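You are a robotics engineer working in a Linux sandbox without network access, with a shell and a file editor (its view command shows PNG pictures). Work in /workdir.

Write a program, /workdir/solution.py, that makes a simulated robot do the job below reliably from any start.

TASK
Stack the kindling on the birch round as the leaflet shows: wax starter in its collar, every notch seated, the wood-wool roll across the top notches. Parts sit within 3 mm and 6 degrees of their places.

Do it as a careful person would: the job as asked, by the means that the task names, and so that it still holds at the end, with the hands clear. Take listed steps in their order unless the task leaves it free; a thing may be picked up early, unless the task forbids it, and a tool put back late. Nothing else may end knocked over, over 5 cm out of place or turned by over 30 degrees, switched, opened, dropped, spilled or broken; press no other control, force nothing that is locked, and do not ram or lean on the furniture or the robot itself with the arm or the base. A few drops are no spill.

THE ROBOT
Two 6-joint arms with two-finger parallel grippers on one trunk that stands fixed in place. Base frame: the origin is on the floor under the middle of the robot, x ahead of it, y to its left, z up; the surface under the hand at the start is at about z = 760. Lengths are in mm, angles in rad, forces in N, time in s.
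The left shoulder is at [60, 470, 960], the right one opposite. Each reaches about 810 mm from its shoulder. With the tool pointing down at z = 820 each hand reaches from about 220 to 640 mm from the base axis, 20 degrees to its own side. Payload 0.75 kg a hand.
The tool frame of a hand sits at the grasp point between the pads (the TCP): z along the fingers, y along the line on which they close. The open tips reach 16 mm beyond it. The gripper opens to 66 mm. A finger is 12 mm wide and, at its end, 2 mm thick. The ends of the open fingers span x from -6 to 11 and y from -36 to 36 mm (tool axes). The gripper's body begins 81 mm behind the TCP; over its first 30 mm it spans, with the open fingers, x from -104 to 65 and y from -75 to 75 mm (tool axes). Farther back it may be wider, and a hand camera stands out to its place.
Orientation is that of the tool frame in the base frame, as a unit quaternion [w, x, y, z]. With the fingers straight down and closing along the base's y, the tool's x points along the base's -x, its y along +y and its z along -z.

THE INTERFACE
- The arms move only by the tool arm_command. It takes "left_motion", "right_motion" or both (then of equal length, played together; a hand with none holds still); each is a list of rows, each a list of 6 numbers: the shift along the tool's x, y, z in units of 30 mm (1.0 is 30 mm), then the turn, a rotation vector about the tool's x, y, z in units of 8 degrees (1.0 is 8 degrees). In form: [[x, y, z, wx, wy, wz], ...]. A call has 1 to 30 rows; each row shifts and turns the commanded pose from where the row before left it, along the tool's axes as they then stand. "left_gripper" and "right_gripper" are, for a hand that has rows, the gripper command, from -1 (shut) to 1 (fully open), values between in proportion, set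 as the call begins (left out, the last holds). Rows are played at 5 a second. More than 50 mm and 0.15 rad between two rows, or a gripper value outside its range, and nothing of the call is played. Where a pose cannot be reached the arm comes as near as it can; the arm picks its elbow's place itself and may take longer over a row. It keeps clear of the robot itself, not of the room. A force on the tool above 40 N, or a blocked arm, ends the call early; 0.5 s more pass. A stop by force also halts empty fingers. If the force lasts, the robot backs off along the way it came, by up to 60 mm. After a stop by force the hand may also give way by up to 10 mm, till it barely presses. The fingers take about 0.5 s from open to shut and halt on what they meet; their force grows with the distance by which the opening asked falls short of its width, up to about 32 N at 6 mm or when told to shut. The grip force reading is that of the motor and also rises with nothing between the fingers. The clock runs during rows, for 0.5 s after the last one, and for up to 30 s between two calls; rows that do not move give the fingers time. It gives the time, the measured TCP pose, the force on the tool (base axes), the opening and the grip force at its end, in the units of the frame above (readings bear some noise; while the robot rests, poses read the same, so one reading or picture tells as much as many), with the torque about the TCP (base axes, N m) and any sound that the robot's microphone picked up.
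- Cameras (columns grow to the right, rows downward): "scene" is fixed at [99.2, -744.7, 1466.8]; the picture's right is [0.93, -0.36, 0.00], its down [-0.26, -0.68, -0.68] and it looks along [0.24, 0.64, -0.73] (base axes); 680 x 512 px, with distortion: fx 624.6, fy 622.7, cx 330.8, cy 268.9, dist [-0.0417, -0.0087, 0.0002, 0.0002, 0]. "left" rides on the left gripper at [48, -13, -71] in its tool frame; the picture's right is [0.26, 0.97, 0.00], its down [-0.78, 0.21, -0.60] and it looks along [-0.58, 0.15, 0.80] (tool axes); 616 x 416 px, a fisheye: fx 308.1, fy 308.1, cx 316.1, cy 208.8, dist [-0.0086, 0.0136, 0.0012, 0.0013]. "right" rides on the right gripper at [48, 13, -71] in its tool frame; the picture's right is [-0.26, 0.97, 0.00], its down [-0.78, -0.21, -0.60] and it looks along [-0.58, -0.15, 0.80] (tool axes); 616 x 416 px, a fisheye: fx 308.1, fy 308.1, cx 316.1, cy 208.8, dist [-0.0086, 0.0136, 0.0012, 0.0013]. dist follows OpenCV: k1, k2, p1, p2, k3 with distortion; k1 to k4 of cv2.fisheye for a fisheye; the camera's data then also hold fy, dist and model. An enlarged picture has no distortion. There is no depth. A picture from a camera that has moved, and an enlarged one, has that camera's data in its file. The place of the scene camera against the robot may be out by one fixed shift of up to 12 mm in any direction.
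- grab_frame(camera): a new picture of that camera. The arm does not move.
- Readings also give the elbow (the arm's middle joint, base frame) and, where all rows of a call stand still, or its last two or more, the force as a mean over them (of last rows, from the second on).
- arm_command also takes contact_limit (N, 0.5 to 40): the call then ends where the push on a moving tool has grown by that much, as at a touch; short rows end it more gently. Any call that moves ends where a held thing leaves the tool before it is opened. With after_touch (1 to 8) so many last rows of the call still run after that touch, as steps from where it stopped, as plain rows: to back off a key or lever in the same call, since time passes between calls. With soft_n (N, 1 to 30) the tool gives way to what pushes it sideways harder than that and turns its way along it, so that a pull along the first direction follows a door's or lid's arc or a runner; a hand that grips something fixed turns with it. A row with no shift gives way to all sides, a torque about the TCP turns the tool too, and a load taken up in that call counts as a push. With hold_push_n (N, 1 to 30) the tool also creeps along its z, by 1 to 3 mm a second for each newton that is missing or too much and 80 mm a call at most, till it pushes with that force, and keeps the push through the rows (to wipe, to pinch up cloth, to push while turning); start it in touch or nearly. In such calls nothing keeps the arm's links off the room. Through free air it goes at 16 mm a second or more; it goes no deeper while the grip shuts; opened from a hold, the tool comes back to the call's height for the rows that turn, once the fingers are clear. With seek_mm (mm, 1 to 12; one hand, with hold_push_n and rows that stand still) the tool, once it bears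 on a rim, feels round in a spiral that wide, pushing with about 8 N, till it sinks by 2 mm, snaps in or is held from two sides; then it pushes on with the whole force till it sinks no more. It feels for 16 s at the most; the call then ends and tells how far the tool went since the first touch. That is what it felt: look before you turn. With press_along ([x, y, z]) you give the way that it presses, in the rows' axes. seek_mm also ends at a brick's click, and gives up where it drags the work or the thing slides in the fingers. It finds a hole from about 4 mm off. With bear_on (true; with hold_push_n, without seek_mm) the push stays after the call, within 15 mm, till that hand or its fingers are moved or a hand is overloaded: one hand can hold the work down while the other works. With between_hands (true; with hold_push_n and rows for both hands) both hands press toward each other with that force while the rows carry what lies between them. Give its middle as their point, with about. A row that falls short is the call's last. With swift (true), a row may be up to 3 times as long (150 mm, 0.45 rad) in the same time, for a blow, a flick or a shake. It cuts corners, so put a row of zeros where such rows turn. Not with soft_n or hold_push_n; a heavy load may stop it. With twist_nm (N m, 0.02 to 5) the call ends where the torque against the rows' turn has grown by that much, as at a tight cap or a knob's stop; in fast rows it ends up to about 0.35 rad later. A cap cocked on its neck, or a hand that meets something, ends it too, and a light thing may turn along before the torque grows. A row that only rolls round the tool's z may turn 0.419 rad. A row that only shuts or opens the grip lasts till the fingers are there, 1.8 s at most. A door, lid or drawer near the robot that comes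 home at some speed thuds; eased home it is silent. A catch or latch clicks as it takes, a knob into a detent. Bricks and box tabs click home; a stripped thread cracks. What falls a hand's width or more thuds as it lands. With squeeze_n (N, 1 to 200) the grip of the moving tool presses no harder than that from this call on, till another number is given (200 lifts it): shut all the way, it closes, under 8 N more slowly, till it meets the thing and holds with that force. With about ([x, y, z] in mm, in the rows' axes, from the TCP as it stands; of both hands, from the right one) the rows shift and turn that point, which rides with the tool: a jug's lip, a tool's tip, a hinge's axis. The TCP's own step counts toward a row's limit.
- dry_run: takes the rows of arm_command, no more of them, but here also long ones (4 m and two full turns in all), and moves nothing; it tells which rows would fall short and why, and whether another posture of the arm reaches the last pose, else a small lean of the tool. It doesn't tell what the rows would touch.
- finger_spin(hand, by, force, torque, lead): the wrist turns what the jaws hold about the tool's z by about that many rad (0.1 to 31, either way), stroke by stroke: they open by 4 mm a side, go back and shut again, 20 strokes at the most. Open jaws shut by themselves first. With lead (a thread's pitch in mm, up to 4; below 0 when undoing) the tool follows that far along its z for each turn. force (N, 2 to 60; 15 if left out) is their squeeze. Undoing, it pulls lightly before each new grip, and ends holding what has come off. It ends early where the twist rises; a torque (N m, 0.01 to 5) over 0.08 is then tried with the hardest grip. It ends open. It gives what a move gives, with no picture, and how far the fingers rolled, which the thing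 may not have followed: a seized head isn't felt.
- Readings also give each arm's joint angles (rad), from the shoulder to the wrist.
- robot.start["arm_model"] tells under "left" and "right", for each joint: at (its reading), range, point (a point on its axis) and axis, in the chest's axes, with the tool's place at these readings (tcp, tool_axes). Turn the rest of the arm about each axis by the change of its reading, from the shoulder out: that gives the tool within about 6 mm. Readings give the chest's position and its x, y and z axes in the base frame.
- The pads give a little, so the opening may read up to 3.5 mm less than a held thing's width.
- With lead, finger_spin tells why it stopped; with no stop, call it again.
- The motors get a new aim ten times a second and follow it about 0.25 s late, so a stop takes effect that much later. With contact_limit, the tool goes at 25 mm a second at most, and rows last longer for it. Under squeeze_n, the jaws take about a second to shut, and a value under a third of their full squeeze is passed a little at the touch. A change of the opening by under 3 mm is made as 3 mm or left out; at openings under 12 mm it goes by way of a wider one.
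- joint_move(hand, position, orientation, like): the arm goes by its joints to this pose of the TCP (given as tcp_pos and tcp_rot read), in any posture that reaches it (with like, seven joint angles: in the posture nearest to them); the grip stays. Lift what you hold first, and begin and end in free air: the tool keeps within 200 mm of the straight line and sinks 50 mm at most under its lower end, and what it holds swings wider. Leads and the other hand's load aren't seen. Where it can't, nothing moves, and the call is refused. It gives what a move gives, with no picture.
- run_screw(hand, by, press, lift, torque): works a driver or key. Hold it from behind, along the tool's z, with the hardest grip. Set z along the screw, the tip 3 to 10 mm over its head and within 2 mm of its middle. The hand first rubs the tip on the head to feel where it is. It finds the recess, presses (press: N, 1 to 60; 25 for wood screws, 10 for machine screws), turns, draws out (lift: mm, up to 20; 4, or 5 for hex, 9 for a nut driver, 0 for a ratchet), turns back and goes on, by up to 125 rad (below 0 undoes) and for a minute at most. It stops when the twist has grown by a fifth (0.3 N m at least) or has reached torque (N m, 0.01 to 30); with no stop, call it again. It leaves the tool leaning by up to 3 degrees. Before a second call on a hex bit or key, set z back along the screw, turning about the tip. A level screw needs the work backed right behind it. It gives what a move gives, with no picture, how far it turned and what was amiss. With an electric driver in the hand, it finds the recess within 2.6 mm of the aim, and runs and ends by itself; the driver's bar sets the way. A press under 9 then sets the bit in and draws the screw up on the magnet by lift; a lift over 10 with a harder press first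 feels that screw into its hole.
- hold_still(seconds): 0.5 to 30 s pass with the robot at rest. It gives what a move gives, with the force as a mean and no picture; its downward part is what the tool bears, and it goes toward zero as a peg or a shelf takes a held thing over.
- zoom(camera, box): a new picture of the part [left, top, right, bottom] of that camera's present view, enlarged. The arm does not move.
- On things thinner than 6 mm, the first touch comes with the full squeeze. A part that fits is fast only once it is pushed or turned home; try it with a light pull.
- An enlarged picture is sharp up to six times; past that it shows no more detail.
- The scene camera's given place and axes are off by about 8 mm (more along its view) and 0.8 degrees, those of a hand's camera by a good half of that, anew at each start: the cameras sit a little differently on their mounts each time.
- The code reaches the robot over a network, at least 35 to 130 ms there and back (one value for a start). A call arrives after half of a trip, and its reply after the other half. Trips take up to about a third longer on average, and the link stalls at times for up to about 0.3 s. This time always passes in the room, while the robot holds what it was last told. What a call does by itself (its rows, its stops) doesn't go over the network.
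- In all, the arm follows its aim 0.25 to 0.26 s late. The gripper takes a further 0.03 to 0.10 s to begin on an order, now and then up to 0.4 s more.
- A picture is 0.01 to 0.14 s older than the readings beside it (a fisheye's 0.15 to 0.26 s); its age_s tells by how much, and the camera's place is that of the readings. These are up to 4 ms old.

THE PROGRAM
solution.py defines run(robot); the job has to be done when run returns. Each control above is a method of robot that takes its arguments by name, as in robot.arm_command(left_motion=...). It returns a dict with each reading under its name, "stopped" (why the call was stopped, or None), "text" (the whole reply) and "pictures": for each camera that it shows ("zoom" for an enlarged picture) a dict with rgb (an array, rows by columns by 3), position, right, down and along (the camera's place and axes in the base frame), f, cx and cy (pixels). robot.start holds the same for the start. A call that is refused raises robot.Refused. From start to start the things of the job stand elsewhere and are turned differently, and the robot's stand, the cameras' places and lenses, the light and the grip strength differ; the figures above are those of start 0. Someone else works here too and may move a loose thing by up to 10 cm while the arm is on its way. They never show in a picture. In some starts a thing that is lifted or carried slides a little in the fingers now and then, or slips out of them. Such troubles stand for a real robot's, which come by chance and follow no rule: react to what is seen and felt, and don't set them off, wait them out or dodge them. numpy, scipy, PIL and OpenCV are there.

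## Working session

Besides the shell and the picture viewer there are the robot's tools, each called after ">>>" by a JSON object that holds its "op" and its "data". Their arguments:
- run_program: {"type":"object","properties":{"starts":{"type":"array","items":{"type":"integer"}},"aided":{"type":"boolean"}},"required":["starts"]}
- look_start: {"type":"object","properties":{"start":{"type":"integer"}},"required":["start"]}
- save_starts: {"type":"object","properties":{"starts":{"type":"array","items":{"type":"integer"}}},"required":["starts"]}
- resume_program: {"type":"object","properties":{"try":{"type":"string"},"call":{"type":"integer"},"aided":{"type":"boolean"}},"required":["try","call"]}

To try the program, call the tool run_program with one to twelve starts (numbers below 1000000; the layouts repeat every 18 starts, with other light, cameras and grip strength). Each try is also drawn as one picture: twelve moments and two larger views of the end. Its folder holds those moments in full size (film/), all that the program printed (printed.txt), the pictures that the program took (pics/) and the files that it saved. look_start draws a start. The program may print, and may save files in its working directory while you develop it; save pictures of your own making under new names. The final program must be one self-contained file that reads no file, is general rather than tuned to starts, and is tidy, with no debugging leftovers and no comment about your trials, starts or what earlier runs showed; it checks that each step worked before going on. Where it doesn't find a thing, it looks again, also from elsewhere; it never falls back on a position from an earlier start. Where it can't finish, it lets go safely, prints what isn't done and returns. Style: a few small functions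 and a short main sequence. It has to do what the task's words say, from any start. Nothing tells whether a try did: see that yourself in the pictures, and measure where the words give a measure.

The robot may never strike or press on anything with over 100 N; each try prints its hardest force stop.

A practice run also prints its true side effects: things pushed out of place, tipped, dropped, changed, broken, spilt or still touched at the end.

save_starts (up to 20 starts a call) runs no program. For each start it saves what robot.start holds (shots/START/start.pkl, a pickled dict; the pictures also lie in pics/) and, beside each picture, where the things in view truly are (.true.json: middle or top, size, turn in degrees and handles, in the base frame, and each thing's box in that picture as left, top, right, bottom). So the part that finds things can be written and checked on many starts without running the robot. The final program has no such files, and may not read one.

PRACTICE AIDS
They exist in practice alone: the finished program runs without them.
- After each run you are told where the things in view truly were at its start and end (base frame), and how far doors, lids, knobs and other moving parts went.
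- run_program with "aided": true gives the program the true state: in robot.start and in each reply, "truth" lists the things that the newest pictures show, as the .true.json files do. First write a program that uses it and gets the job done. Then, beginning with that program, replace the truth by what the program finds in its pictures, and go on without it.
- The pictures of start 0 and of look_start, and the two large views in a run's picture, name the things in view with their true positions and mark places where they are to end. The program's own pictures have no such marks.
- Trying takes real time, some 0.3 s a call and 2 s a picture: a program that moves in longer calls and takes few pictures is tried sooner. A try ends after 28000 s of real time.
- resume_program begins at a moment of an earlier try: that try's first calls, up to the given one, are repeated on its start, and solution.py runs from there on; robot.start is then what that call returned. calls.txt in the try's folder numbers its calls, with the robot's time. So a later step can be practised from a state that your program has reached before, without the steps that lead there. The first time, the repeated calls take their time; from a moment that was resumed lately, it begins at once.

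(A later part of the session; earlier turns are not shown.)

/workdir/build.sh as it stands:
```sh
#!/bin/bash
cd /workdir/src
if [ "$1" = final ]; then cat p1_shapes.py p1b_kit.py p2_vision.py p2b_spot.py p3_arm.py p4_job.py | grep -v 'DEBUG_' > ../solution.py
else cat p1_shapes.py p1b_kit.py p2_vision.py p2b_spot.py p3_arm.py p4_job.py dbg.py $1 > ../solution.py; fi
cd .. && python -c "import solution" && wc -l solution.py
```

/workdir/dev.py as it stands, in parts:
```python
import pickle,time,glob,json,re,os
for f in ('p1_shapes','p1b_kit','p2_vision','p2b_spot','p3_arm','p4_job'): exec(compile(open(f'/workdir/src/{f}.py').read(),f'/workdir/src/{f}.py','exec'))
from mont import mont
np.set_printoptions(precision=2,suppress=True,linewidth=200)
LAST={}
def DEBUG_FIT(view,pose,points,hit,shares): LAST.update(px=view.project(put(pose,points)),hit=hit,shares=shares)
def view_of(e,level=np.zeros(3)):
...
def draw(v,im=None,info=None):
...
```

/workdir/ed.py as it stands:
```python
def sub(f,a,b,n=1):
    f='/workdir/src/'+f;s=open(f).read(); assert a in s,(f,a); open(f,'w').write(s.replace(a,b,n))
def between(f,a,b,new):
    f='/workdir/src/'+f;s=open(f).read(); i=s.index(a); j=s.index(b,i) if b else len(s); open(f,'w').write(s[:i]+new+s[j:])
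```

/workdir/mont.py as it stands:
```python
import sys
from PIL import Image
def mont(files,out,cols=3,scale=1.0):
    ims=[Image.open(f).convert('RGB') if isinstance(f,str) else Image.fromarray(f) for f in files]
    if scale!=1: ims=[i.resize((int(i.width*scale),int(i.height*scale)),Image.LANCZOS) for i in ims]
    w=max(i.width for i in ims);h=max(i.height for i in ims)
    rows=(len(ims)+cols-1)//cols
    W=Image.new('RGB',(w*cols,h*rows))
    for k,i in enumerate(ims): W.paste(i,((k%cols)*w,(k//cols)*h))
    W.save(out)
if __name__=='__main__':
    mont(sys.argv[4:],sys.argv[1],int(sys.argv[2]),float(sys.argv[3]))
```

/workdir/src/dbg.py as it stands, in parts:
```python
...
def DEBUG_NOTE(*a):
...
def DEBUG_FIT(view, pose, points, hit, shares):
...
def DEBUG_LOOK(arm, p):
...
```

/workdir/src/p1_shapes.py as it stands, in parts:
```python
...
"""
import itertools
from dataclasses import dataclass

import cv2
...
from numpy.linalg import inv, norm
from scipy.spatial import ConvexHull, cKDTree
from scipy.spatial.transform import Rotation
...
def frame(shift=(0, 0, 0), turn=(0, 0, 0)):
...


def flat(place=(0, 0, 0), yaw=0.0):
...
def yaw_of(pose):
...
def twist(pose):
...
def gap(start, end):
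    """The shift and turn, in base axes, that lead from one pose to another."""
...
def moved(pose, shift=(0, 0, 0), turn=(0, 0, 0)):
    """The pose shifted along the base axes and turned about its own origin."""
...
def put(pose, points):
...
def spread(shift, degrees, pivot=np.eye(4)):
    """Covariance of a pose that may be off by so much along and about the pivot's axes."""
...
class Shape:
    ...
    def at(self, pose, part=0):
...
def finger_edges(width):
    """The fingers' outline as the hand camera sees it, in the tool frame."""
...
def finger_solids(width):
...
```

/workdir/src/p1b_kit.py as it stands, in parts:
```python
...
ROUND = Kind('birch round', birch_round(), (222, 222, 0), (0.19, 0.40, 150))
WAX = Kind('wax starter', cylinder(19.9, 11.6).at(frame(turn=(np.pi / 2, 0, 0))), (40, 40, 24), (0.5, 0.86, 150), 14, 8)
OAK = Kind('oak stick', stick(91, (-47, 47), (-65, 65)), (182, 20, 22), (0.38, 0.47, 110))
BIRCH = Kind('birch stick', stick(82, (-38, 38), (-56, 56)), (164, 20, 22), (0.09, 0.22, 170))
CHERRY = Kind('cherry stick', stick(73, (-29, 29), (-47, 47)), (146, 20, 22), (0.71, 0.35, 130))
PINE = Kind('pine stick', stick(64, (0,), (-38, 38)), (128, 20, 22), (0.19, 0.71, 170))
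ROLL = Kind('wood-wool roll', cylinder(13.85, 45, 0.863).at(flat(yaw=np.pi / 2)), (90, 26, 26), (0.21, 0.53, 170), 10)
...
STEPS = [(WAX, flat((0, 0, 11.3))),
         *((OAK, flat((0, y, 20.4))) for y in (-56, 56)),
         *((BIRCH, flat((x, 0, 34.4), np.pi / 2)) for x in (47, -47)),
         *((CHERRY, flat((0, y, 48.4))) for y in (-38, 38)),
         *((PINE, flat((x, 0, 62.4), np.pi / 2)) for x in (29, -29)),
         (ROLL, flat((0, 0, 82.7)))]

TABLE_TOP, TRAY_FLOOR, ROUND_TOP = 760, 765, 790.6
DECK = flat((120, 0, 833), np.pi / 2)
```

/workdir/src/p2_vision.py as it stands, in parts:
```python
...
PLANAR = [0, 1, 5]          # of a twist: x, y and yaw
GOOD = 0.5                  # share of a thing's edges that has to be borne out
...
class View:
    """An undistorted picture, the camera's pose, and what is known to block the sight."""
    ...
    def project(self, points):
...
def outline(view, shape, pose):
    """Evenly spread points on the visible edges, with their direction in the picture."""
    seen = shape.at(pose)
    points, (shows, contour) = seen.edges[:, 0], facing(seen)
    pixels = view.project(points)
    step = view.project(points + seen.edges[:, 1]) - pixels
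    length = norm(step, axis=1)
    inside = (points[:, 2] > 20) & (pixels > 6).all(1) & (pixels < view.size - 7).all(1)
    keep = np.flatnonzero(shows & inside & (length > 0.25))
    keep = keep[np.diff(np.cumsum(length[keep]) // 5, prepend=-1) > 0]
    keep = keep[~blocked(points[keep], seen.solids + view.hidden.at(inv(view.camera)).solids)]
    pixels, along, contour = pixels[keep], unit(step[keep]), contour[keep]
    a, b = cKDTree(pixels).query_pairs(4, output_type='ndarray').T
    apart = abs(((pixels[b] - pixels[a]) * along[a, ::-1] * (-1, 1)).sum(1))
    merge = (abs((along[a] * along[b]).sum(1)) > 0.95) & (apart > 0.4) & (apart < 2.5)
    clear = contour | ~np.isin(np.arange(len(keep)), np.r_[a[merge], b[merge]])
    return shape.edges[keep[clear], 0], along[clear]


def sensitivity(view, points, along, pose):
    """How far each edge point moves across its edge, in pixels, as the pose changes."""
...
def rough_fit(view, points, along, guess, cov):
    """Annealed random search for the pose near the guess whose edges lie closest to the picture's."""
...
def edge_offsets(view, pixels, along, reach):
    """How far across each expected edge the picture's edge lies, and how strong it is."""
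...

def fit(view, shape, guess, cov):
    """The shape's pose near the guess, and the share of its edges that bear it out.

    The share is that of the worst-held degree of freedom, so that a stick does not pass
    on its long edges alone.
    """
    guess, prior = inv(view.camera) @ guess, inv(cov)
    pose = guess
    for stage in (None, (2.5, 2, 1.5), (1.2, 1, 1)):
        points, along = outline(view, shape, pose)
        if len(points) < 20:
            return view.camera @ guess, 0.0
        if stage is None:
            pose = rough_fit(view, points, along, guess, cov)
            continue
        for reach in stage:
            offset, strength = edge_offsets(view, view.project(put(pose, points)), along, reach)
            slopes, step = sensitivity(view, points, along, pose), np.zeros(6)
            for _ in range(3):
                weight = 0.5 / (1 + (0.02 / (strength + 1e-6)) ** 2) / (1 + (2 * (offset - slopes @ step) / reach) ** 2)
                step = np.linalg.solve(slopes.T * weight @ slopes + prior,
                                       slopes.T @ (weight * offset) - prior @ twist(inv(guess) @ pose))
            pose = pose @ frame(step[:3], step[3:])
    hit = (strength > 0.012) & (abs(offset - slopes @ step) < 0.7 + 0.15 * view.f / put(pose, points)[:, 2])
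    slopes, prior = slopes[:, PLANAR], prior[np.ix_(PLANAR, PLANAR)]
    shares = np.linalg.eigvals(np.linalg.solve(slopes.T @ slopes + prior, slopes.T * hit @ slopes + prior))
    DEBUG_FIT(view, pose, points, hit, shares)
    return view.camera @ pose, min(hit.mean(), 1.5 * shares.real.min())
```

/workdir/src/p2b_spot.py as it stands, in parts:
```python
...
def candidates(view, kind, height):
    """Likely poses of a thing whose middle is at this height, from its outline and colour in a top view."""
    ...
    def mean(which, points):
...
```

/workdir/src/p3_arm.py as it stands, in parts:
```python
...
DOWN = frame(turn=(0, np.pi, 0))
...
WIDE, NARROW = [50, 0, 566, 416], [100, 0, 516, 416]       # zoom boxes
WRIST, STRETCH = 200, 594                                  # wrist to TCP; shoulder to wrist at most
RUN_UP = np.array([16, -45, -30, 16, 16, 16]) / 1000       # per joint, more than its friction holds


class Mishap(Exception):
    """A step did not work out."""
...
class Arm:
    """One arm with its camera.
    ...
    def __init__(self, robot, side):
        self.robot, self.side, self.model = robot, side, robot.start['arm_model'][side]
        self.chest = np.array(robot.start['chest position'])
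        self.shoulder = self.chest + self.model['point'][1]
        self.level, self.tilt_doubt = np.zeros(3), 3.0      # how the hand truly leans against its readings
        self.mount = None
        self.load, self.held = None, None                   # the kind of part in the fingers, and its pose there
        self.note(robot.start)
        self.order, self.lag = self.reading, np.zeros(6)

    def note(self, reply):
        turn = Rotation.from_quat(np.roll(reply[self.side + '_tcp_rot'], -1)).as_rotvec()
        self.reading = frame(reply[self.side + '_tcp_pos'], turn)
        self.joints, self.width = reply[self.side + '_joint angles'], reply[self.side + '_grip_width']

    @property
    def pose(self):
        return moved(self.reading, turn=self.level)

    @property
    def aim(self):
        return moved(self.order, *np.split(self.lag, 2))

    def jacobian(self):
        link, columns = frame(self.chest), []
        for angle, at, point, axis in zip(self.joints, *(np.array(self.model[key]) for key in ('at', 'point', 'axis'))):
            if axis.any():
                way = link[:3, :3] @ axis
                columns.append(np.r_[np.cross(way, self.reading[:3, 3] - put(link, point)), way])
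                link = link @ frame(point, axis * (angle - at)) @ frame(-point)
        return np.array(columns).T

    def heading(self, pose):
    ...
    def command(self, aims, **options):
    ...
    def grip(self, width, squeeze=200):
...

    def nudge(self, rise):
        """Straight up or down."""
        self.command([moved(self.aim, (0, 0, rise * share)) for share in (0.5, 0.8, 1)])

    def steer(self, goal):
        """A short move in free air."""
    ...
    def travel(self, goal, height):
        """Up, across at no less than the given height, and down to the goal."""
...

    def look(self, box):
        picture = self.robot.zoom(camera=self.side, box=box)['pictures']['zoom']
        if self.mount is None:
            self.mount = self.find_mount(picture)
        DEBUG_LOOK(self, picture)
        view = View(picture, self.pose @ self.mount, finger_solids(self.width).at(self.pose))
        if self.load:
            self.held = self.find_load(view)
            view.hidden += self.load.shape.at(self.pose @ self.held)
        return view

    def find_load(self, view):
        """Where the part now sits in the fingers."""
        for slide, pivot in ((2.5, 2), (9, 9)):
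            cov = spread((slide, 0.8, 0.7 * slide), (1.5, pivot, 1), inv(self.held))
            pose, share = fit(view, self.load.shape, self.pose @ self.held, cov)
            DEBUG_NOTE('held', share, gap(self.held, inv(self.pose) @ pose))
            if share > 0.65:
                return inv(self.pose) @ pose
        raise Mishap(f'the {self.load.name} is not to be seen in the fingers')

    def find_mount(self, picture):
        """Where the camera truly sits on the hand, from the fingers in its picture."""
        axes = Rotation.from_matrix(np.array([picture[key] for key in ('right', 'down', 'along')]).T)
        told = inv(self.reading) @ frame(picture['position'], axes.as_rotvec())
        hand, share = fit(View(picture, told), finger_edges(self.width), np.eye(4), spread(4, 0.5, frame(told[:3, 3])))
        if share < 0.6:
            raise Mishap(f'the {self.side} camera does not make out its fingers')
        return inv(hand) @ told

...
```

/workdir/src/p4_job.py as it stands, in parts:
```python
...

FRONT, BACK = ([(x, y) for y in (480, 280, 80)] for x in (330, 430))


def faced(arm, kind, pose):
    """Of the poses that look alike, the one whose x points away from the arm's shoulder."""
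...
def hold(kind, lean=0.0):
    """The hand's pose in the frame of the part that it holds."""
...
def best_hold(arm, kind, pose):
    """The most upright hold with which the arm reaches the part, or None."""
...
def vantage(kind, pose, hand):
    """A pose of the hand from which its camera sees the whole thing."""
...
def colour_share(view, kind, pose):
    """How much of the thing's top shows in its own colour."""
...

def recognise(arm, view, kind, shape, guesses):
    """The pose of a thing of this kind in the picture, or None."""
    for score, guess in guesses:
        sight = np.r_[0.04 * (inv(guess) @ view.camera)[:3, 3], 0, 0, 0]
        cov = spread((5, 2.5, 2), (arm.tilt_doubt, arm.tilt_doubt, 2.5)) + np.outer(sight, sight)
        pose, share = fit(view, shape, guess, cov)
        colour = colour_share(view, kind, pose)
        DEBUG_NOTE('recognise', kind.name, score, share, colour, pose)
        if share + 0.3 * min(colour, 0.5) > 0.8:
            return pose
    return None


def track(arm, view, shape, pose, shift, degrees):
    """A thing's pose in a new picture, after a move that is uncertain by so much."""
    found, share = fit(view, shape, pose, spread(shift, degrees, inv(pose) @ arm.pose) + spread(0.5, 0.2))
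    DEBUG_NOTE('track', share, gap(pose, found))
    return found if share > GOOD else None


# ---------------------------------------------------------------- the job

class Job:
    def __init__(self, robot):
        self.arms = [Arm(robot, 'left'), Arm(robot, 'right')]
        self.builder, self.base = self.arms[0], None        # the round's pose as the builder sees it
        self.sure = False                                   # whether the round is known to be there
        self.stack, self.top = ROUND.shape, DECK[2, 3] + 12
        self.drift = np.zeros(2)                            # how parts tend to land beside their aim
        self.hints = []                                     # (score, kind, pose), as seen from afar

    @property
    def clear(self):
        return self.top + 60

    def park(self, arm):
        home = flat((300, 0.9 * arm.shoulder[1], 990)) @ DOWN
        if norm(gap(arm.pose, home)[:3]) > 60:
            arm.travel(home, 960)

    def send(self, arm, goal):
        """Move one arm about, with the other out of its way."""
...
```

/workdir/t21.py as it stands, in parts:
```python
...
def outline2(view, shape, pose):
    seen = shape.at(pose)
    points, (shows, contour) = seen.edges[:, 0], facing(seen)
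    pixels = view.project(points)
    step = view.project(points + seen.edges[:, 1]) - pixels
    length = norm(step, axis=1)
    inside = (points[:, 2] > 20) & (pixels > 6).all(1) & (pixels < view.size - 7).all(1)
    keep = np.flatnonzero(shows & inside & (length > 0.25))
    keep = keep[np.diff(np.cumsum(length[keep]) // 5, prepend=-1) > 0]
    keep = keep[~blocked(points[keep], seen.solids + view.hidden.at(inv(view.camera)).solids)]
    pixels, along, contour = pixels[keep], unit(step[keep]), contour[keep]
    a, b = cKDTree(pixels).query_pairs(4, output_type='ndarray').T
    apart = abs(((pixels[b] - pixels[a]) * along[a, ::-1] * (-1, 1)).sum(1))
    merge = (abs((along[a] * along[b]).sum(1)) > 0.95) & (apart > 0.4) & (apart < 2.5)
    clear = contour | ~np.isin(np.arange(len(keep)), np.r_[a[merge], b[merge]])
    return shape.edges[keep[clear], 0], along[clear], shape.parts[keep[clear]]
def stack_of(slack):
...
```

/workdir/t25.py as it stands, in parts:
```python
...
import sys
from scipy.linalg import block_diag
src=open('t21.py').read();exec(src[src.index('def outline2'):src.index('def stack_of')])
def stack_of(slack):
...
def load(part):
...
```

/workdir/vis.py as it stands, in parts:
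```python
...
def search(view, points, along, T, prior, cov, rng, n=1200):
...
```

```bash
cd /workdir && cat > ed_c.py <<'EOF'
from ed import *
sub('p1_shapes.py','from scipy.spatial import','from scipy.linalg import block_diag\nfrom scipy.spatial import')
sub('p2_vision.py','''    """Evenly spread points on the visible edges, with their direction in the picture."""''','''    """Evenly spread points on the visible edges, their direction in the picture, and their parts."""''')
sub('p2_vision.py','''    return shape.edges[keep[clear], 0], along[clear]''','''    return shape.edges[keep[clear], 0], along[clear], shape.parts[keep[clear]]''')
s=open('src/p2_vision.py').read()
s=s[:s.index('def fit(view')]+'''def play(count):
    """Covariance of a stack's loose parts on the level: each has its own play, and that of the layers below."""
    layers = (np.arange(count) + 1) // 2
    return np.kron(np.minimum.outer(layers, layers) + np.eye(count), 0.15 * np.eye(2))


def fit(view, shape, guess, cov):
    """The shape's pose near the guess, the share of its edges that bear it out, and its loose parts' shifts.

    The share is that of the worst-held degree of freedom, so that a stick does not pass
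    on its long edges alone.
    """
    count = shape.parts.max()
    guess, prior = inv(view.camera) @ guess, inv(block_diag(cov, play(count)))
    pose, shifts = guess, np.zeros((count, 2))
    for stage in (None, (2.5, 2, 1.5), (1.2, 1, 1)):
        resting, along, parts = outline(view, shape, pose)
        if len(resting) < 20:
            return view.camera @ guess, 0.0, shifts
        if stage is None:
            pose = rough_fit(view, resting, along, guess, cov)
            continue
        member = parts[:, None] == np.arange(1, count + 1)
        for reach in stage:
            points = resting + member @ shifts @ np.eye(2, 3)
            offset, strength = edge_offsets(view, view.project(put(pose, points)), along, reach)
            slopes = sensitivity(view, points, along, pose)
            slopes = np.c_[slopes, member.repeat(2, 1) * np.tile(slopes[:, :2], count)]
            stray, step = np.r_[twist(inv(guess) @ pose), shifts.ravel()], np.zeros(len(prior))
            for _ in range(3):
                weight = 0.5 / (1 + (0.02 / (strength + 1e-6)) ** 2) / (1 + (2 * (offset - slopes @ step) / reach) ** 2)
                step = np.linalg.solve(slopes.T * weight @ slopes + prior, slopes.T @ (weight * offset) - prior @ stray)
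            pose, shifts = pose @ frame(step[:3], step[3:6]), shifts + step[6:].reshape(count, 2)
    hit = (strength > 0.012) & (abs(offset - slopes @ step) < 0.7 + 0.15 * view.f / put(pose, points)[:, 2])
    slopes, prior = slopes[:, PLANAR], prior[np.ix_(PLANAR, PLANAR)]
    shares = np.linalg.eigvals(np.linalg.solve(slopes.T @ slopes + prior, slopes.T * hit @ slopes + prior))
    DEBUG_FIT(view, pose, points, hit, shares)
    return view.camera @ pose, min(hit.mean(), 1.5 * shares.real.min()), shifts
'''
open('src/p2_vision.py','w').write(s)
sub('p3_arm.py','pose, share = fit(view, self.load','pose, share, _ = fit(view, self.load')
sub('p3_arm.py','hand, share = fit(','hand, share, _ = fit(')
EOF
python ed_c.py && cat src/probe_desc.py && cat > src/probe_lift.py <<'EOF'

def run(robot):
    job = Job(robot); out = []
    for arm in job.arms: job.park(arm)
    for arm, spots in zip(job.arms, ([(390, 120, 0), (390, 120, 90), (390, 230, 0)], [(390, -75, 0), (390, -120, 90)])):
        for x, y, yaw in spots:
            pose = faced(arm, OAK, flat((x, y, 870), np.radians(yaw))) @ DOWN
            job.send(arm, moved(pose, (0, 0, 55)))
            arm.steer(moved(pose, (0, 0, 20))); arm.steer(moved(pose, (0, 0, 11))); arm.nudge(-11)
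            rec = [(arm.order, arm.reading, arm.joints, arm.jacobian())]
            for k in range(14):
                arm.command([moved(arm.aim, (0, 0, 2 if k < 10 else 6))])
                rec.append((arm.order, arm.reading, arm.joints, arm.jacobian()))
            out.append((arm.side, arm.heading(pose), rec))
    job.park(arm)
    pickle.dump(out, open('lift.pkl', 'wb'))
EOF
./build.sh probe_lift.py
```

```text
def run(robot):
    job=Job(robot);out=[];rng=np.random.default_rng(0)
    for a in job.arms: job.park(a)
    for k,x,y,lean in ((0,400,120,0),(1,390,-70,0.18),(0,380,220,0),(0,480,118,0)):
        arm=job.arms[k];g=flat((x,y,865));g=flat((x,y,865),arm.heading(g))@frame(turn=(0,-lean,0))@DOWN
        job.send(arm,moved(g,(0,0,30)));cmd=[arm.aim]
        old=arm.command
        def command(aims,**o):
            cmd[0]=cmd[0]@inv(arm.aim)@aims[-1];old(aims,**o)
            out.append(dict(pose=(k,x,y),style=style,stage=stage,cmd=cmd[0],aim=aims[-1],read=arm.reading,q=np.array(arm.joints),J=arm.jacobian()))
        arm.command=command
        for rep in range(6):
            for style in 'ABC':
                stage=0;arm.steer(moved(g,rng.normal(size=3)*.5))
                stage=1
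                if style=='A': arm.nudge(-14)
                if style=='B': arm.nudge(-6);stage=2;arm.nudge(-8)
                if style=='C': arm.command([moved(arm.aim,(0,0,-2*i)) for i in range(1,8)])
        arm.command=old
    pickle.dump(out,open('desc.pkl','wb'))
912 solution.py
```

>>> {"op": "run_program", "data": {"starts": [0,7], "aided": true}}

```text
start 0: the program ran to its end; ended at 109 s after 94 calls; force stops 0; side effects: none; picture: runs/015_start0/film.png
truly, at the start (base frame, mm): birch round middle [388.0, -73.0, 784.0], turned -94.0 degrees; notched oak stick middle [373.0, 317.0, 776.0], turned 177.0 degrees; notched oak stick middle [370.0, -415.0, 776.0], turned -180.0 degrees; notched birch stick middle [370.0, -468.0, 776.0], turned -180.0 degrees; notched birch stick middle [368.0, 211.0, 776.0], turned 177.0 degrees; notched cherry stick middle [371.0, 264.0, 776.0], turned 177.0 degrees; notched cherry stick middle [370.0, -309.0, 776.0], turned -180.0 degrees; notched pine stick middle [370.0, -362.0, 776.0], turned -180.0 degrees; notched pine stick middle [366.0, 158.0, 776.0], turned 177.0 degrees; wax starter middle [333.0, 103.0, 777.0], turned 87.0 degrees; wood-wool roll middle [370.0, -254.0, 779.0], turned 90.0 degrees; green kindling tray middle [368.0, 209.0, 765.0], turned -93.0 degrees; black kindling tray middle [370.0, -360.0, 765.0], turned -90.0 degrees; kindling leaflet middle [648.0, -92.0, 893.0], turned -85.0 degrees; teaspoon middle [590.0, -440.0, 767.0], turned 170.0 degrees
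truly, at the end (base frame, mm): birch round middle [388.0, -73.0, 784.0], turned -94.0 degrees; notched oak stick middle [373.0, 317.0, 776.0], turned 177.0 degrees; notched oak stick middle [370.0, -415.0, 776.0], turned -180.0 degrees; notched birch stick middle [370.0, -468.0, 776.0], turned -180.0 degrees; notched birch stick middle [368.0, 211.0, 776.0], turned 177.0 degrees; notched cherry stick middle [371.0, 264.0, 776.0], turned 177.0 degrees; notched cherry stick middle [370.0, -309.0, 776.0], turned -180.0 degrees; notched pine stick middle [370.0, -362.0, 776.0], turned -180.0 degrees; notched pine stick middle [366.0, 158.0, 776.0], turned 177.0 degrees; wax starter middle [333.0, 103.0, 777.0], turned 87.0 degrees; wood-wool roll middle [370.0, -254.0, 779.0], turned 90.0 degrees; green shorts middle [393.0, 528.0, 792.0], its own corners (two of the hem, then the upper outer ends) [[400.0, 573.0, 768.0], [394.0, 470.0, 767.0], [382.0, 479.0, 793.0], [348.0, 481.0, 767.0]], the middle of its top edge [403.0, 440.0, 803.0], 27% lying open; black kindling tray middle [370.0, -360.0, 765.0], turned -90.0 degrees; flat shorts basket middle [380.0, 515.0, 775.0], turned 90.0 degrees; green kindling tray middle [368.0, 209.0, 765.0], turned -93.0 degrees; orange t-shirt middle [366.0, -676.0, 803.0], its own corners (two of the hem, then the upper outer ends) [[409.0, -595.0, 768.0], [436.0, -762.0, 778.0], [383.0, -740.0, 767.0], [366.0, -641.0, 767.0]], the middle of its top edge [308.0, -763.0, 773.0], 19% lying open
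truly, parts that move: left table drawer slides from 0 (shut) to 330 (open) mm: 0 at the start, 0 to 0 on the way, 0 at the end

start 7: the program ran to its end; ended at 113 s after 94 calls; force stops 0; side effects: none; picture: runs/015_start7/film.png
truly, at the start (base frame, mm): birch round middle [412.0, 128.0, 784.0], turned -88.0 degrees; notched oak stick middle [370.0, 518.0, 776.0], turned -179.0 degrees; notched oak stick middle [391.0, -212.0, 776.0], turned 180.0 degrees; notched birch stick middle [391.0, -265.0, 776.0], turned 180.0 degrees; notched birch stick middle [371.0, 412.0, 776.0], turned -179.0 degrees; notched cherry stick middle [370.0, 465.0, 776.0], turned -179.0 degrees; notched cherry stick middle [392.0, -106.0, 776.0], turned 180.0 degrees; notched pine stick middle [392.0, -159.0, 776.0], turned 180.0 degrees; notched pine stick middle [372.0, 359.0, 776.0], turned -179.0 degrees; wax starter middle [342.0, 302.0, 777.0], turned 91.0 degrees; wood-wool roll middle [392.0, -51.0, 779.0], turned 90.0 degrees; green kindling tray middle [371.0, 410.0, 765.0], turned -89.0 degrees; black kindling tray middle [392.0, -157.0, 765.0], turned -90.0 degrees; kindling leaflet middle [649.0, 111.0, 893.0], turned -89.0 degrees; remote power key middle [550.0, 472.0, 784.0], slid to -0.0 (shut 0.0, open 2.0); remote louder key middle [584.0, 470.0, 784.0], slid to -0.0 (shut 0.0, open 2.0)
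truly, at the end (base frame, mm): birch round middle [412.0, 128.0, 784.0], turned -88.0 degrees; notched oak stick middle [370.0, 518.0, 776.0], turned -179.0 degrees; notched oak stick middle [391.0, -212.0, 776.0], turned 180.0 degrees; notched birch stick middle [391.0, -265.0, 776.0], turned 180.0 degrees; notched birch stick middle [371.0, 412.0, 776.0], turned -179.0 degrees; notched cherry stick middle [370.0, 465.0, 776.0], turned -179.0 degrees; notched cherry stick middle [392.0, -106.0, 776.0], turned 180.0 degrees; notched pine stick middle [392.0, -159.0, 776.0], turned 180.0 degrees; notched pine stick middle [372.0, 359.0, 776.0], turned -179.0 degrees; wax starter middle [342.0, 302.0, 777.0], turned 91.0 degrees; wood-wool roll middle [392.0, -51.0, 779.0], turned 90.0 degrees; orange t-shirt middle [366.0, -476.0, 803.0], its own corners (two of the hem, then the upper outer ends) [[409.0, -395.0, 768.0], [435.0, -563.0, 778.0], [382.0, -541.0, 767.0], [365.0, -441.0, 767.0]], the middle of its top edge [308.0, -564.0, 773.0], 19% lying open; green kindling tray middle [371.0, 410.0, 765.0], turned -89.0 degrees; flat t-shirt basket middle [380.0, -465.0, 775.0], turned 90.0 degrees; remote power key middle [550.0, 472.0, 784.0], slid to -0.0 (shut 0.0, open 2.0); remote louder key middle [584.0, 470.0, 784.0], slid to -0.0 (shut 0.0, open 2.0)
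truly, parts that move: remote power key slides from 0 (shut) to 2 (open) mm: -0 at the start, -0 to -0 on the way, -0 at the end; remote louder key slides from 0 (shut) to 2 (open) mm: -0 at the start, -0 to -0 on the way, -0 at the end; remote channel key slides from 0 (shut) to 2 (open) mm: -0 at the start, -0 to -0 on the way, -0 at the end; right table drawer slides from 0 (shut) to 330 (open) mm: 0 at the start, 0 to 0 on the way, 0 at the end
```

```bash
cd /workdir && cat > t26.py <<'EOF'
from dev import *
for run in ('015_start0','015_start7'):
    for side,h,rec in pickle.load(open(f'runs/{run}/lift.pkl','rb')):
        o0,r0,q0,J0=rec[0];R=flat(yaw=-h)[:3,:3]
        d=np.array([R@gap(r0,r[1])[:3] for r in rec]);print(run,side,'rad',d[1:,0].round(1),'\n    tan',d[[4,8,14],1].round(1),'z',d[1:,2].round(1))
        dq_cmd=np.linalg.solve(rec[7][3],gap(o0,rec[-1][0]));dq=np.delete(np.array(rec[-1][2])-q0,2)
        print('    cmd',(1000*dq_cmd).round(),'lost',(1000*np.linalg.solve(rec[-1][3],gap(o0,rec[-1][0])-gap(r0,rec[-1][1]))).round(1))
EOF
python t26.py
```

```text
015_start0 left rad [-0.1 -0.5 -1.8 -2.5 -3.2 -3.3 -4.  -4.5 -4.2 -4.5 -4.5 -4.9 -5.2 -4.4] 
    tan [-0.   0.   0.2] z [-0.3 -0.4 -0.3  0.2  0.1  1.1  1.6  2.1  3.3  3.5  8.6 13.8 19.9 26. ]
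    cmd [ -0. -59. -57.   0. 115.  -0.] lost [ -0.5 -26.7 -18.7   1.9  14.2  -1.1]
015_start0 left rad [-0.1 -0.2 -1.2 -2.6 -3.  -4.  -5.2 -5.5 -5.5 -6.  -5.7 -5.4 -6.2 -5.6] 
    tan [0.3 0.4 0.5] z [-0.1 -0.3 -0.3 -0.2 -0.1  0.2  0.4  0.8  1.9  2.3  8.5 14.8 20.5 26.3]
    cmd [ -0. -59. -56.  -0. 115.  -0.] lost [ -0.3 -23.  -24.    3.2  14.9  -2.7]
015_start0 left rad [-0.3 -1.1 -2.3 -2.7 -3.4 -3.8 -3.5 -4.  -4.2 -4.2 -4.4 -3.3 -2.9 -4. ] 
    tan [0.7 0.8 0.8] z [-1.  -1.1 -0.6  0.8  0.9  1.4  2.6  3.5  4.6  6.1 12.5 18.6 24.3 30.4]
    cmd [ -0. -73. -55.   0. 128.  -0.] lost [ -0.7 -27.5  -9.4   6.    3.4  -3.3]
015_start0 right rad [-0.8 -1.  -2.  -3.2 -4.2 -5.3 -5.5 -5.3 -5.1 -5.4 -5.5 -6.2 -5.1 -5.4] 
    tan [-0.1 -0.1  0.1] z [-1.1 -1.3 -1.2 -1.2 -1.2 -0.8 -0.5  1.6  3.4  3.7  7.2 11.  18.2 23.2]
    cmd [  0. -51. -61.  -0. 113.   0.] lost [ -0.3 -30.8 -17.7   0.5   7.3  -0.3]
015_start0 right rad [-0.1 -0.6 -1.8 -2.3 -3.3 -4.7 -5.4 -5.3 -5.7 -5.7 -5.9 -6.4 -6.2 -5.9] 
    tan [ 0.1 -0.2  0. ] z [-0.2 -0.4 -0.2 -0.2 -0.2 -0.3  0.3  1.8  2.1  3.7  7.  13.6 19.1 25.7]
    cmd [  0. -59. -56.  -0. 115.   0.] lost [  0.4 -26.5 -20.4  -1.1   8.9   0.8]
015_start7 left rad [-0.1 -1.  -1.7 -3.3 -3.6 -4.2 -4.2 -4.6 -5.4 -5.2 -5.9 -5.6 -5.8 -5.7] 
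    tan [0.3 0.2 0.1] z [-0.4 -1.  -1.  -0.8 -0.6 -0.1  0.9  1.3  2.1  3.1  7.3 12.1 18.5 23.6]
    cmd [  0. -59. -56.   0. 115.  -0.] lost [  0.6 -29.3 -22.9  -0.9  15.5   0.9]
015_start7 left rad [-0.1 -1.1 -1.8 -2.9 -3.5 -4.  -4.2 -4.5 -3.8 -4.6 -6.  -5.7 -5.2 -5.2] 
    tan [-0.   0.  -0.1] z [-0.2 -0.4 -0.3 -0.2  0.2  0.3  1.7  2.1  3.8  4.4  7.9 14.7 20.7 25.9]
    cmd [  0. -59. -57.   0. 115.  -0.] lost [ -0.6 -27.6 -17.6   1.    9.2  -0.9]
015_start7 left rad [-0.5 -1.5 -2.6 -3.9 -4.3 -5.4 -6.1 -5.3 -6.  -6.8 -6.  -6.1 -5.2 -5.3] 
    tan [ 0.  -0.   0.3] z [-0.9 -1.1 -1.  -0.9 -0.7 -0.3  0.2  1.6  2.9  5.8 11.4 17.8 23.2 29.6]
    cmd [  0. -74. -53.   1. 128.  -1.] lost [  1.1 -23.8 -17.9  -0.7  10.1   1.2]
015_start7 right rad [-0.1 -0.4 -1.7 -2.1 -3.3 -3.7 -4.3 -3.8 -3.9 -4.9 -5.2 -4.2 -4.3 -4. ] 
    tan [-0.  -0.1  0.1] z [-0.2 -0.3 -0.3 -0.3 -0.3  0.7  1.   2.8  3.5  4.   6.8 12.4 18.6 24.6]
    cmd [  0. -51. -62.  -0. 113.   0.] lost [ -0.1 -31.1 -12.1  -0.4   6.3  -0.1]
015_start7 right rad [-0.1 -0.6 -1.  -2.4 -3.6 -3.7 -4.  -4.2 -4.5 -5.  -5.4 -5.1 -5.4 -5.5] 
    tan [-0.2 -0.1 -0.8] z [-0.2 -0.3 -0.4  0.   0.   1.1  1.3  2.2  3.2  3.6  8.3 14.6 21.  27.3]
    cmd [ -0. -59. -57.   0. 115.  -0.] lost [  2.1 -24.4 -18.2  -0.9   6.6   2.4]
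```

```bash
cd /workdir && python - <<'EOF'
import glob,re,numpy as np,pickle
np.set_printoptions(precision=1,suppress=True,linewidth=200)
for key in ('grasp error','after grip'):
    A=np.array([[float(x) for x in re.search(r'\[(.*)\]',l).group(1).split()] for f in glob.glob('runs/01[34]_*/notes.txt') for l in open(f) if key in l])
    print(key,len(A),'mean',A.mean(0),'sd',A.std(0),'max',A.max(0),'min',A.min(0))
for f in sorted(glob.glob('runs/01[1234]_*/notes.txt')):
    L=open(f).read().split('\n')
    for i,l in enumerate(L):
        if 'MISHAP' in l: print(f[5:-10],l[:110],'|',[x[:90] for x in L[max(0,i-3):i] if 'MOVE' in x and 0],[x.split()[0] for x in L[max(0,i-4):i] if 'grip' in x])
EOF
```

```text
grasp error 146 mean [ 0.5  0.1  0.5 -0.   0.   0. ] sd [0.8 0.9 0.9 0.2 0.2 0.2] max [2.8 2.9 4.  0.5 0.6 0.5] min [-1.6 -2.2 -1.2 -0.7 -0.5 -0.6]
after grip 86 mean [ 0.5 -0.  -0.4 -0.   0.   0. ] sd [0.8 0.9 1.2 0.2 0.2 0.2] max [2.5 2.7 2.6 0.5 0.4 0.4] min [-1.3 -2.8 -5.3 -0.6 -0.4 -0.6]
011_start0 t112 c69 p19 MISHAP the wax starter does not go into its seat | [] []
011_start0 t175 c114 p30 MISHAP the wax starter does not go into its seat | [] []
011_start0 t224 c152 p41 MISHAP the wax starter does not go into its seat | [] []
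011_start0 t280 c193 p52 MISHAP the wax starter does not go into its seat | [] []
011_start1 t273 c165 p44 MISHAP the cherry stick is not in the fingers | [] []
011_start1 t288 c175 p46 MISHAP the cherry stick is not in the fingers | [] []
011_start1 t307 c186 p48 MISHAP the right arm stopped: stopped in row 8 (right hand): the held thing left the tool; the c | [] []
011_start1 t426 c261 p66 MISHAP the right arm stopped: stopped in row 5 (right hand): the held thing left the tool; the c | [] []
011_start1 t573 c361 p94 MISHAP the wood-wool roll does not go into its seat | [] []
011_start3 t122 c67 p20 MISHAP the oak stick is not in the fingers | [] []
011_start3 t364 c214 p66 MISHAP the cherry stick is no longer where it was | [] []
011_start3 t614 c365 p103 MISHAP the wood-wool roll is not to be seen in the fingers | [] []
011_start3 t617 c367 p104 MISHAP the wood-wool roll is not to be seen in the fingers | [] []
013_start0 t179 c71 p24 MISHAP the wax starter does not go into its seat | [] ['t160']
013_start0 t318 c121 p40 MISHAP the wax starter does not go into its seat | [] ['t299']
013_start0 t454 c169 p56 MISHAP the wax starter does not go into its seat | [] ['t435']
013_start0 t583 c214 p72 MISHAP the wax starter does not go into its seat | [] ['t564']
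013_start11 t152 c61 p22 MISHAP the round is no longer where it was | [] []
013_start11 t270 c105 p38 MISHAP the round is no longer where it was | [] []
013_start11 t411 c157 p55 MISHAP the wax starter does not go into its seat | [] ['t392']
013_start11 t541 c201 p71 MISHAP the wax starter does not go into its seat | [] ['t522']
013_start4 t203 c128 p35 MISHAP the right arm stopped in row 3 (right hand): the held thing left the tool; the commanded  | [] []
013_start4 t371 c236 p61 MISHAP the right arm stopped in row 3 (right hand): the held thing left the tool; the commanded  | [] []
013_start5 t172 c108 p29 MISHAP the right arm stopped in row 4 (right hand): the held thing left the tool; the commanded  | [] []
013_start5 t188 c119 p31 MISHAP the right arm stopped in row 4 (right hand): the held thing left the tool; the commanded  | [] []
014_start10 t129 c79 p24 MISHAP the left arm stopped in row 3 (left hand): the held thing left the tool; the commanded pos | [] ['t127']
014_start14 t307 c191 p52 MISHAP the cherry stick is no longer where it was | [] []
014_start15 t443 c269 p72 MISHAP the left arm stopped in row 3 (left hand): the held thing left the tool; the commanded po | [] ['t441']
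```

```bash
cd /workdir && cp src/p4_job.py p4_old.py && cat > ed_d.py <<'EOF'
from ed import *
sub('p1b_kit.py','TABLE_TOP, TRAY_FLOOR, ROUND_TOP = 760, 765, 790.6','TRAY_FLOOR, ROUND_TOP = 765, 790.6')
sub('p3_arm.py','''RUN_UP = np.array([16, -45, -30, 16, 16, 16]) / 1000       # per joint, more than its friction holds
''','''RUN_UP = np.array([16, -45, -30, 16, 16, 16]) / 1000       # per joint, more than its friction holds
SLACK = np.array([0, -27, -18, 0, 9, 0]) / 1000            # per joint, lost in turning from down to up
''')
sub('p3_arm.py','''        self.mount = None
        self.load, self.held = None, None                   # the kind of part in the fingers, and its pose there
''','''        self.mount = None                                   # the camera's true pose on the hand
        self.load, self.held = None, None                   # the kind of part in the fingers, and its pose there
        self.origin = None                                  # where that part was taken from
''')
sub('p3_arm.py','''    def jacobian(self):''','''    @property
    def holding(self):
        return self.load is not None and abs(self.width - self.load.size[1]) < 4.5

    def jacobian(self):''')
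sub('p3_arm.py','''    def nudge(self, rise):
        """Straight up or down."""
        self.command([moved(self.aim, (0, 0, rise * share)) for share in (0.5, 0.8, 1)])
''','''    def lower(self, drop):
        self.command([moved(self.aim, (0, 0, -drop * share)) for share in (0.5, 0.8, 1)])

    def lift(self, rise):
        """Straight up after a descent: unless the joints' slack is taken up first, the hand swings inward."""
        taut = moved(self.aim, *np.split(self.jacobian() @ SLACK, 2))
        self.command([moved(taut, (0, 0, rise * share)) for share in (0, 0.15, 0.5, 1)])
''')
between('p3_arm.py','    def look(self, box):','        if self.load:','''    def look(self, box):
        picture = self.robot.zoom(camera=self.side, box=box)['pictures']['zoom']
        axes = Rotation.from_matrix(np.array([picture[key] for key in ('right', 'down', 'along')]).T)
        told = inv(self.reading) @ frame(picture['position'], axes.as_rotvec())
        if self.mount is None and not self.load:
            self.mount = self.find_mount(View(picture, told))
        DEBUG_LOOK(self, picture)
        mount = told if self.mount is None else self.mount
        view = View(picture, self.pose @ mount, finger_solids(self.width).at(self.pose))
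''')
s=open('src/p3_arm.py').read()
s=s[:s.index('    def find_mount')]+'''    def find_mount(self, view):
        """Where the camera truly sits on the hand, from the fingers in its picture."""
        hand, share, _ = fit(view, finger_edges(self.width), np.eye(4), spread(4, 0.5, frame(view.camera[:3, 3])))
        DEBUG_NOTE('mount', share)
        return inv(hand) @ view.camera if share > 0.6 else None

    def level_by(self, pose):
        """Learn the hand's lean from a thing that stands upright, and give that thing's righted pose."""
        turn = np.cross(pose[:3, 2], (0, 0, 1))
        if norm(turn) > np.radians(3 * self.tilt_doubt):
            return pose
        self.level, self.tilt_doubt = self.level + turn, 1.2
        pivot = self.reading[:3, 3]
        return frame(pivot, turn) @ frame(-pivot) @ pose
'''
open('src/p3_arm.py','w').write(s)

s=open('src/p4_job.py').read()
s=s[:s.index('def recognise(')]+'''def recognise(arm, view, kind, shape, guesses):
    """The pose of a thing of this kind in the picture, or None. Failing all else, it may lie askew."""
    for askew, (_, guess) in itertools.product((0, 1), guesses):
        sight = np.r_[(0.04 + 0.06 * askew) * (inv(guess) @ view.camera)[:3, 3], 0, 0, 0]
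        cov = spread((5, 2.5, 2), (arm.tilt_doubt + 2 * askew, arm.tilt_doubt + 5 * askew, 2.5 + askew))
        pose, share, _ = fit(view, shape, guess, cov + np.outer(sight, sight))
        colour = colour_share(view, kind, pose)
        DEBUG_NOTE('recognise', kind.name, askew, share, colour, pose)
        if share + 0.3 * min(colour, 0.5) > 0.8:
            return pose
    return None


def track(arm, view, shape, pose, shift, degrees):
    """Fit a thing anew, after a move that is uncertain by so much."""
    found = fit(view, shape, pose, spread(shift, degrees, inv(pose) @ arm.pose) + spread(0.5, 0.2))
    DEBUG_NOTE('track', found[1], gap(pose, found[0]))
    return found


def misfit(kind, pose, goal):
    """How far the part's two ends lie from where the goal would have them."""
    ends = np.outer((-1, 1), (0.35 * kind.size[0], 0, 0))
    return put(pose, ends) - put(goal, ends)


# ---------------------------------------------------------------- the job

class Job:
    def __init__(self, robot):
        self.arms = [Arm(robot, 'left'), Arm(robot, 'right')]
        self.builder, self.base = self.arms[0], None        # the round's pose as the builder sees it
        self.sure = False                                   # whether the round is known to be there
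        self.shifts = np.zeros((0, 2))                      # how far each placed part lies beside its seat
        self.drift = np.zeros(2)                            # how parts tend to land beside their aim
        self.hints = []                                     # (score, kind, pose), as seen from afar

    @property
    def stack(self):
        placed = enumerate(zip(self.shifts, STEPS), 1)
        return sum((kind.shape.at(moved(seat, (*shift, 0)), k) for k, (shift, (kind, seat)) in placed), ROUND.shape)

    @property
    def working_height(self):
        return ROUND_TOP + STEPS[:len(self.shifts) + 1][-1][1][2, 3]

    def park(self, arm):
        home = flat((300, 0.9 * arm.shoulder[1], 990)) @ DOWN
        if norm(gap(arm.pose, home)[:3]) > 60:
            arm.travel(home, 960)

    def send(self, arm, goal):
        """Move one arm about, over the deck and the stack, with the other out of its way."""
        self.park(self.arms[arm is self.arms[0]])
        arm.travel(goal, max(DECK[2, 3], self.working_height) + 72)

    def spare(self, kind, pose):
        """Whether what looks like a part there can be one that is still to be placed."""
        if kind is ROUND or self.base is None:
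            return True
        place = (inv(self.base) @ pose)[:3, 3]
        if place[2] < 0:
            return norm(place[:2]) > 100
        return all(norm(place[:2] - seat[:2, 3]) > 15 for other, seat in STEPS[:len(self.shifts)] if other is kind)

    def guesses(self, view, kind, height):
        return [(score, pose) for score, pose in candidates(view, kind, height) if self.spare(kind, pose)]

    def survey(self, kinds, stations):
        self.hints = [hint for hint in self.hints if hint[1] not in kinds]
        for arm in self.arms:
            for x, y in stations:
                self.send(arm, flat((x, np.sign(arm.shoulder[1]) * y, 1000)) @ DOWN)
                view = arm.look(NARROW)
                for kind in kinds:
                    height = ROUND_TOP if kind is ROUND else TRAY_FLOOR + kind.size[2] / 2
                    self.hints += [(score, kind, pose) for score, pose in self.guesses(view, kind, height)]
        self.hints.sort(key=lambda hint: -hint[0])

    def expect(self, kind, pose):
        self.hints.insert(0, (np.inf, kind, pose))

    def forget(self, kind, pose):
        self.hints = [hint for hint in self.hints if hint[1] is not kind or norm(gap(hint[2], pose)[:2]) > 45]

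    def arm_for(self, kind, pose):
        """The builder if it reaches the thing, else the other arm, and its hold."""
        nearer = min(self.arms, key=lambda arm: norm(pose[:3, 3] - arm.shoulder))
        for arm in (nearer,) if kind is ROUND else (self.builder, nearer):
            hand = best_hold(arm, kind, pose)
            if hand is not None:
                return arm, hand
        return nearer, hold(kind)

    def inspect(self, kind, pose):
        """Look closely for a thing about here; gives the arm that looked, its hold and the thing's pose."""
        for _ in range(3):
            arm, hand = self.arm_for(kind, pose)
            self.send(arm, vantage(kind, faced(arm, kind, pose), hand))
            if arm.width < 60 and not arm.load:
                arm.grip(66)
            view = arm.look(NARROW)
            guesses = self.guesses(view, kind, pose[2, 3]) + [(0, pose)] * self.spare(kind, pose)
            found = recognise(arm, view, kind, self.stack if kind is ROUND else kind.shape, guesses)
            if found is None or not self.spare(kind, found):
                return None
            found = arm.level_by(found)
            near, pose = norm(gap(pose, found)[:2]) < 30, found
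            if near and self.arm_for(kind, pose)[0] is arm:
                break
        return arm, self.arm_for(kind, pose)[1], pose if kind is ROUND else faced(arm, kind, pose)

    def find(self, kind):
        """Look wherever something like the thing has shown, then look about afresh."""
        for stations in (None, FRONT, BACK):
            if stations:
                self.survey([kind], stations)
            for _ in range(3):
                hint = next((pose for _, what, pose in self.hints if what is kind), None)
                if hint is not None:
                    self.forget(kind, hint)
                    if found := self.inspect(kind, hint):
                        self.forget(kind, found[2])
                        return found
        raise Mishap(f'no {kind.name} is to be found')

    def find_round(self):
        self.builder, _, pose = self.find(ROUND)
        turn = (0 if self.base is None else yaw_of(self.base)) - yaw_of(pose)
        self.base, self.sure = pose @ flat(yaw=np.pi * np.round(turn / np.pi)), True

    def pick(self, kind):
        arm, hand, pose = self.find(kind)
        self.expect(kind, pose)
        arm.grip(kind.size[1] + CLEARANCE)
        arm.steer(moved(pose @ hand, (0, 0, 32)))
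        pose, share, _ = track(arm, arm.look(WIDE), kind.shape, pose, 2.5, 1)
        if share < GOOD:
            raise Mishap(f'the {kind.name} is no longer where it was')
        pose = arm.level_by(pose)
        arm.steer(moved(pose @ hand, (0, 0, 25)))
        arm.lower(gap(pose @ hand, arm.pose)[2])
        DEBUG_NOTE('grasp error', gap(pose @ hand, arm.pose))
        if gap(pose @ hand, arm.pose)[2] > 8:
            arm.lift(40)
            raise Mishap(f'the fingers do not get down beside the {kind.name}')
        arm.grip(0, kind.squeeze)
        self.forget(kind, pose)
        arm.load, arm.origin = kind, pose
        arm.held = moved(inv(hand), gap(inv(hand), inv(arm.pose) @ pose)[:3] * (1, 0, 1))
        arm.lift(35)
        DEBUG_NOTE('width', arm.width)
        if not arm.holding:
            raise Mishap(f'the {kind.name} is not in the fingers')

    def let_go(self, arm):
        kind, arm.load = arm.load, None
        self.expect(kind, arm.pose @ arm.held)
        arm.grip(kind.size[1] + CLEARANCE)
        arm.lift(35)

    def set_down(self, arm, spot):
        self.send(arm, moved(spot @ inv(arm.held), (0, 0, 45)))
        with suppress(Mishap):
            arm.look(WIDE)
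        arm.steer(moved(spot @ inv(arm.held), (0, 0, 12)))
        arm.lower(gap(spot, arm.pose @ arm.held)[2] + 2)
        self.let_go(arm)

    def relay(self, arm):
        """Lay the part on the deck, where both arms reach it."""
        self.set_down(arm, faced(arm, arm.load, DECK @ frame((0, 0, arm.load.size[2] / 2))))

    def sight(self, view, shift, degrees):
        """Measure the stack in a picture of the builder's; gives the round's pose as seen there."""
        base, share, shifts = track(self.builder, view, self.stack, self.base, shift, degrees)
        if share < GOOD:
            self.sure, self.builder.tilt_doubt = False, 3.0
            self.expect(ROUND, self.base)
            raise Mishap('the round is no longer where it was')
        self.base, self.shifts = self.builder.level_by(base), self.shifts + shifts
        return base

    def seat(self, kind, seat):
        """Line the held part up over its seat, press it in and let go."""
        arm = self.builder
        seat = inv(self.base) @ faced(arm, kind, self.base @ seat)

        def off(goal):
            DEBUG_NOTE('misfit', misfit(kind, inv(self.base) @ arm.pose @ arm.held, goal).ravel())
            return misfit(kind, inv(self.base) @ arm.pose @ arm.held, goal)

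        def hand(goal, height):
            return self.base @ moved(goal, (0, 0, height)) @ inv(arm.held)

        self.send(arm, hand(seat, 55))
        self.sight(arm.look(WIDE), 3.5, 1.5)
        arm.steer(hand(seat, 22))
        for attempt in range(5):
            sway = self.shifts[-2:].sum(0) / 2 * (kind is not ROLL)
            goal = moved(seat, (*(sway - sway.clip(-1, 1) - self.drift), 0))
            arm.steer(hand(goal, 11))
            self.sight(arm.look(WIDE), 1.2, 0.5)
            for _ in range(6):
                if abs(off(goal)[:, :2]).max() < 0.7:
                    break
                arm.steer(hand(goal, 11))
            arm.lower(off(goal)[:, 2].max() + (1 if kind is ROLL else 2.5))
            self.sight(arm.look(WIDE), 0.8, 0.4)
            if kind is not WAX:
                self.drift = (0.7 * self.drift + 0.3 * off(goal).mean(0)[:2]).clip(-1, 1)
            DEBUG_NOTE('landed', attempt, misfit(kind, inv(self.base) @ arm.pose @ arm.held, seat).ravel(), self.drift, self.shifts)
            if off(seat)[:, 2].max() < 2 and norm(off(seat).mean(0)[:2]) < 1.8 + 0.2 * attempt:
                return self.let_go(arm)
            arm.lift(14)
        raise Mishap(f'the {kind.name} does not go into its seat')

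    def check(self, kind, seat):
        """See that the part has stayed in its seat, and count it to the stack."""
        view = self.builder.look(WIDE)
        fingers = view.hidden
        view.hidden = fingers + kind.shape.at(self.base @ seat)
        base = self.sight(view, 1.5, 0.6)
        view.hidden = fingers + self.stack.at(base)
        free, share, _ = fit(view, kind.shape, base @ seat, spread(1.5, 1.5))
        seated, _, _ = fit(view, kind.shape, base @ seat, spread((1.5, 1.5, 0.03), (0.03, 0.03, 1.5)))
        shift, height = gap(seat, inv(base) @ seated)[:2], misfit(kind, inv(base) @ free, seat)[:, 2].max()
        DEBUG_NOTE('check', kind.name, share, shift, height)
        if share < GOOD or norm(shift) > 2.5 or height > 2.2:
            raise Mishap(f'the {kind.name} has not stayed in its seat')
        self.shifts = np.r_[self.shifts, [shift]]
        self.forget(kind, self.base @ seat)

    def recover(self):
        """After a mishap: note where a lost part fell, and put back one that is held but would not do."""
        for arm in self.arms:
            if arm.load and not arm.holding:
                kind, fell, arm.load = arm.load, arm.pose @ arm.held, None
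                height = TRAY_FLOOR + kind.size[2] / 2
                if norm(gap(self.base, fell)[:2]) < 100:
                    height = self.working_height + 4
                elif fell[0, 3] < DECK_EDGE:
                    height = DECK[2, 3] + kind.size[2] / 2
                self.expect(kind, flat((*fell[:2, 3], height), yaw_of(fell)))
            elif arm.load and self.sure:
                self.set_down(arm, arm.origin)

    def add(self, kind, seat):
        """One step of the leaflet, taken up again after a mishap from where things then are."""
        for tries_left in range(7, -1, -1):
            try:
                self.recover()
                if not self.sure:
                    self.find_round()
                while not self.builder.load:
                    carrier = next((arm for arm in self.arms if arm.load), None)
                    self.relay(carrier) if carrier else self.pick(kind)
                self.seat(kind, seat)
                return self.check(kind, seat)
            except Mishap as mishap:
                DEBUG_NOTE('MISHAP', mishap)
                if not tries_left:
                    raise


def run(robot):
    job = Job(robot)
    try:
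        for arm in job.arms:
            job.park(arm)
        job.survey([ROUND, WAX, OAK, BIRCH, CHERRY, PINE, ROLL], FRONT)
        for kind, seat in STEPS:
            DEBUG_NOTE('STEP', kind.name)
            job.add(kind, seat)
        DEBUG_NOTE('FINAL', job.shifts)
    except (Mishap, robot.Refused) as mishap:
        print(f'Not finished, as {mishap}. Still to place:', ', '.join(kind.name for kind, _ in STEPS[len(job.shifts):]))
    for arm in job.arms:
        with suppress(Mishap, robot.Refused):
            if arm.holding:
                job.set_down(arm, arm.origin)
        with suppress(Mishap, robot.Refused):
            job.park(arm)
'''
s=s.replace('''for x in (330, 430))
''','''for x in (330, 430))      # where a hand looks from
CLEARANCE = 16                                                              # how much wider than a part it opens
''')
open('src/p4_job.py','w').write(s)
sub('p1b_kit.py','DECK = flat((120, 0, 833), np.pi / 2)','DECK, DECK_EDGE = flat((120, 0, 833), np.pi / 2), 170')
sub('p1_shapes.py','import itertools\n','import itertools\nfrom contextlib import suppress\n')
EOF
python ed_d.py && ./build.sh && sed -n '/def look/,/def find_load/p' src/p3_arm.py && grep -n nudge src/p*.py | grep -v probe
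```

```text
939 solution.py
    def look(self, box):
        picture = self.robot.zoom(camera=self.side, box=box)['pictures']['zoom']
        axes = Rotation.from_matrix(np.array([picture[key] for key in ('right', 'down', 'along')]).T)
        told = inv(self.reading) @ frame(picture['position'], axes.as_rotvec())
        if self.mount is None and not self.load:
            self.mount = self.find_mount(View(picture, told))
        DEBUG_LOOK(self, picture)
        mount = told if self.mount is None else self.mount
        view = View(picture, self.pose @ mount, finger_solids(self.width).at(self.pose))
        if self.load:
            self.held = self.find_load(view)
            view.hidden += self.load.shape.at(self.pose @ self.held)
        return view

    def find_load(self, view):
```

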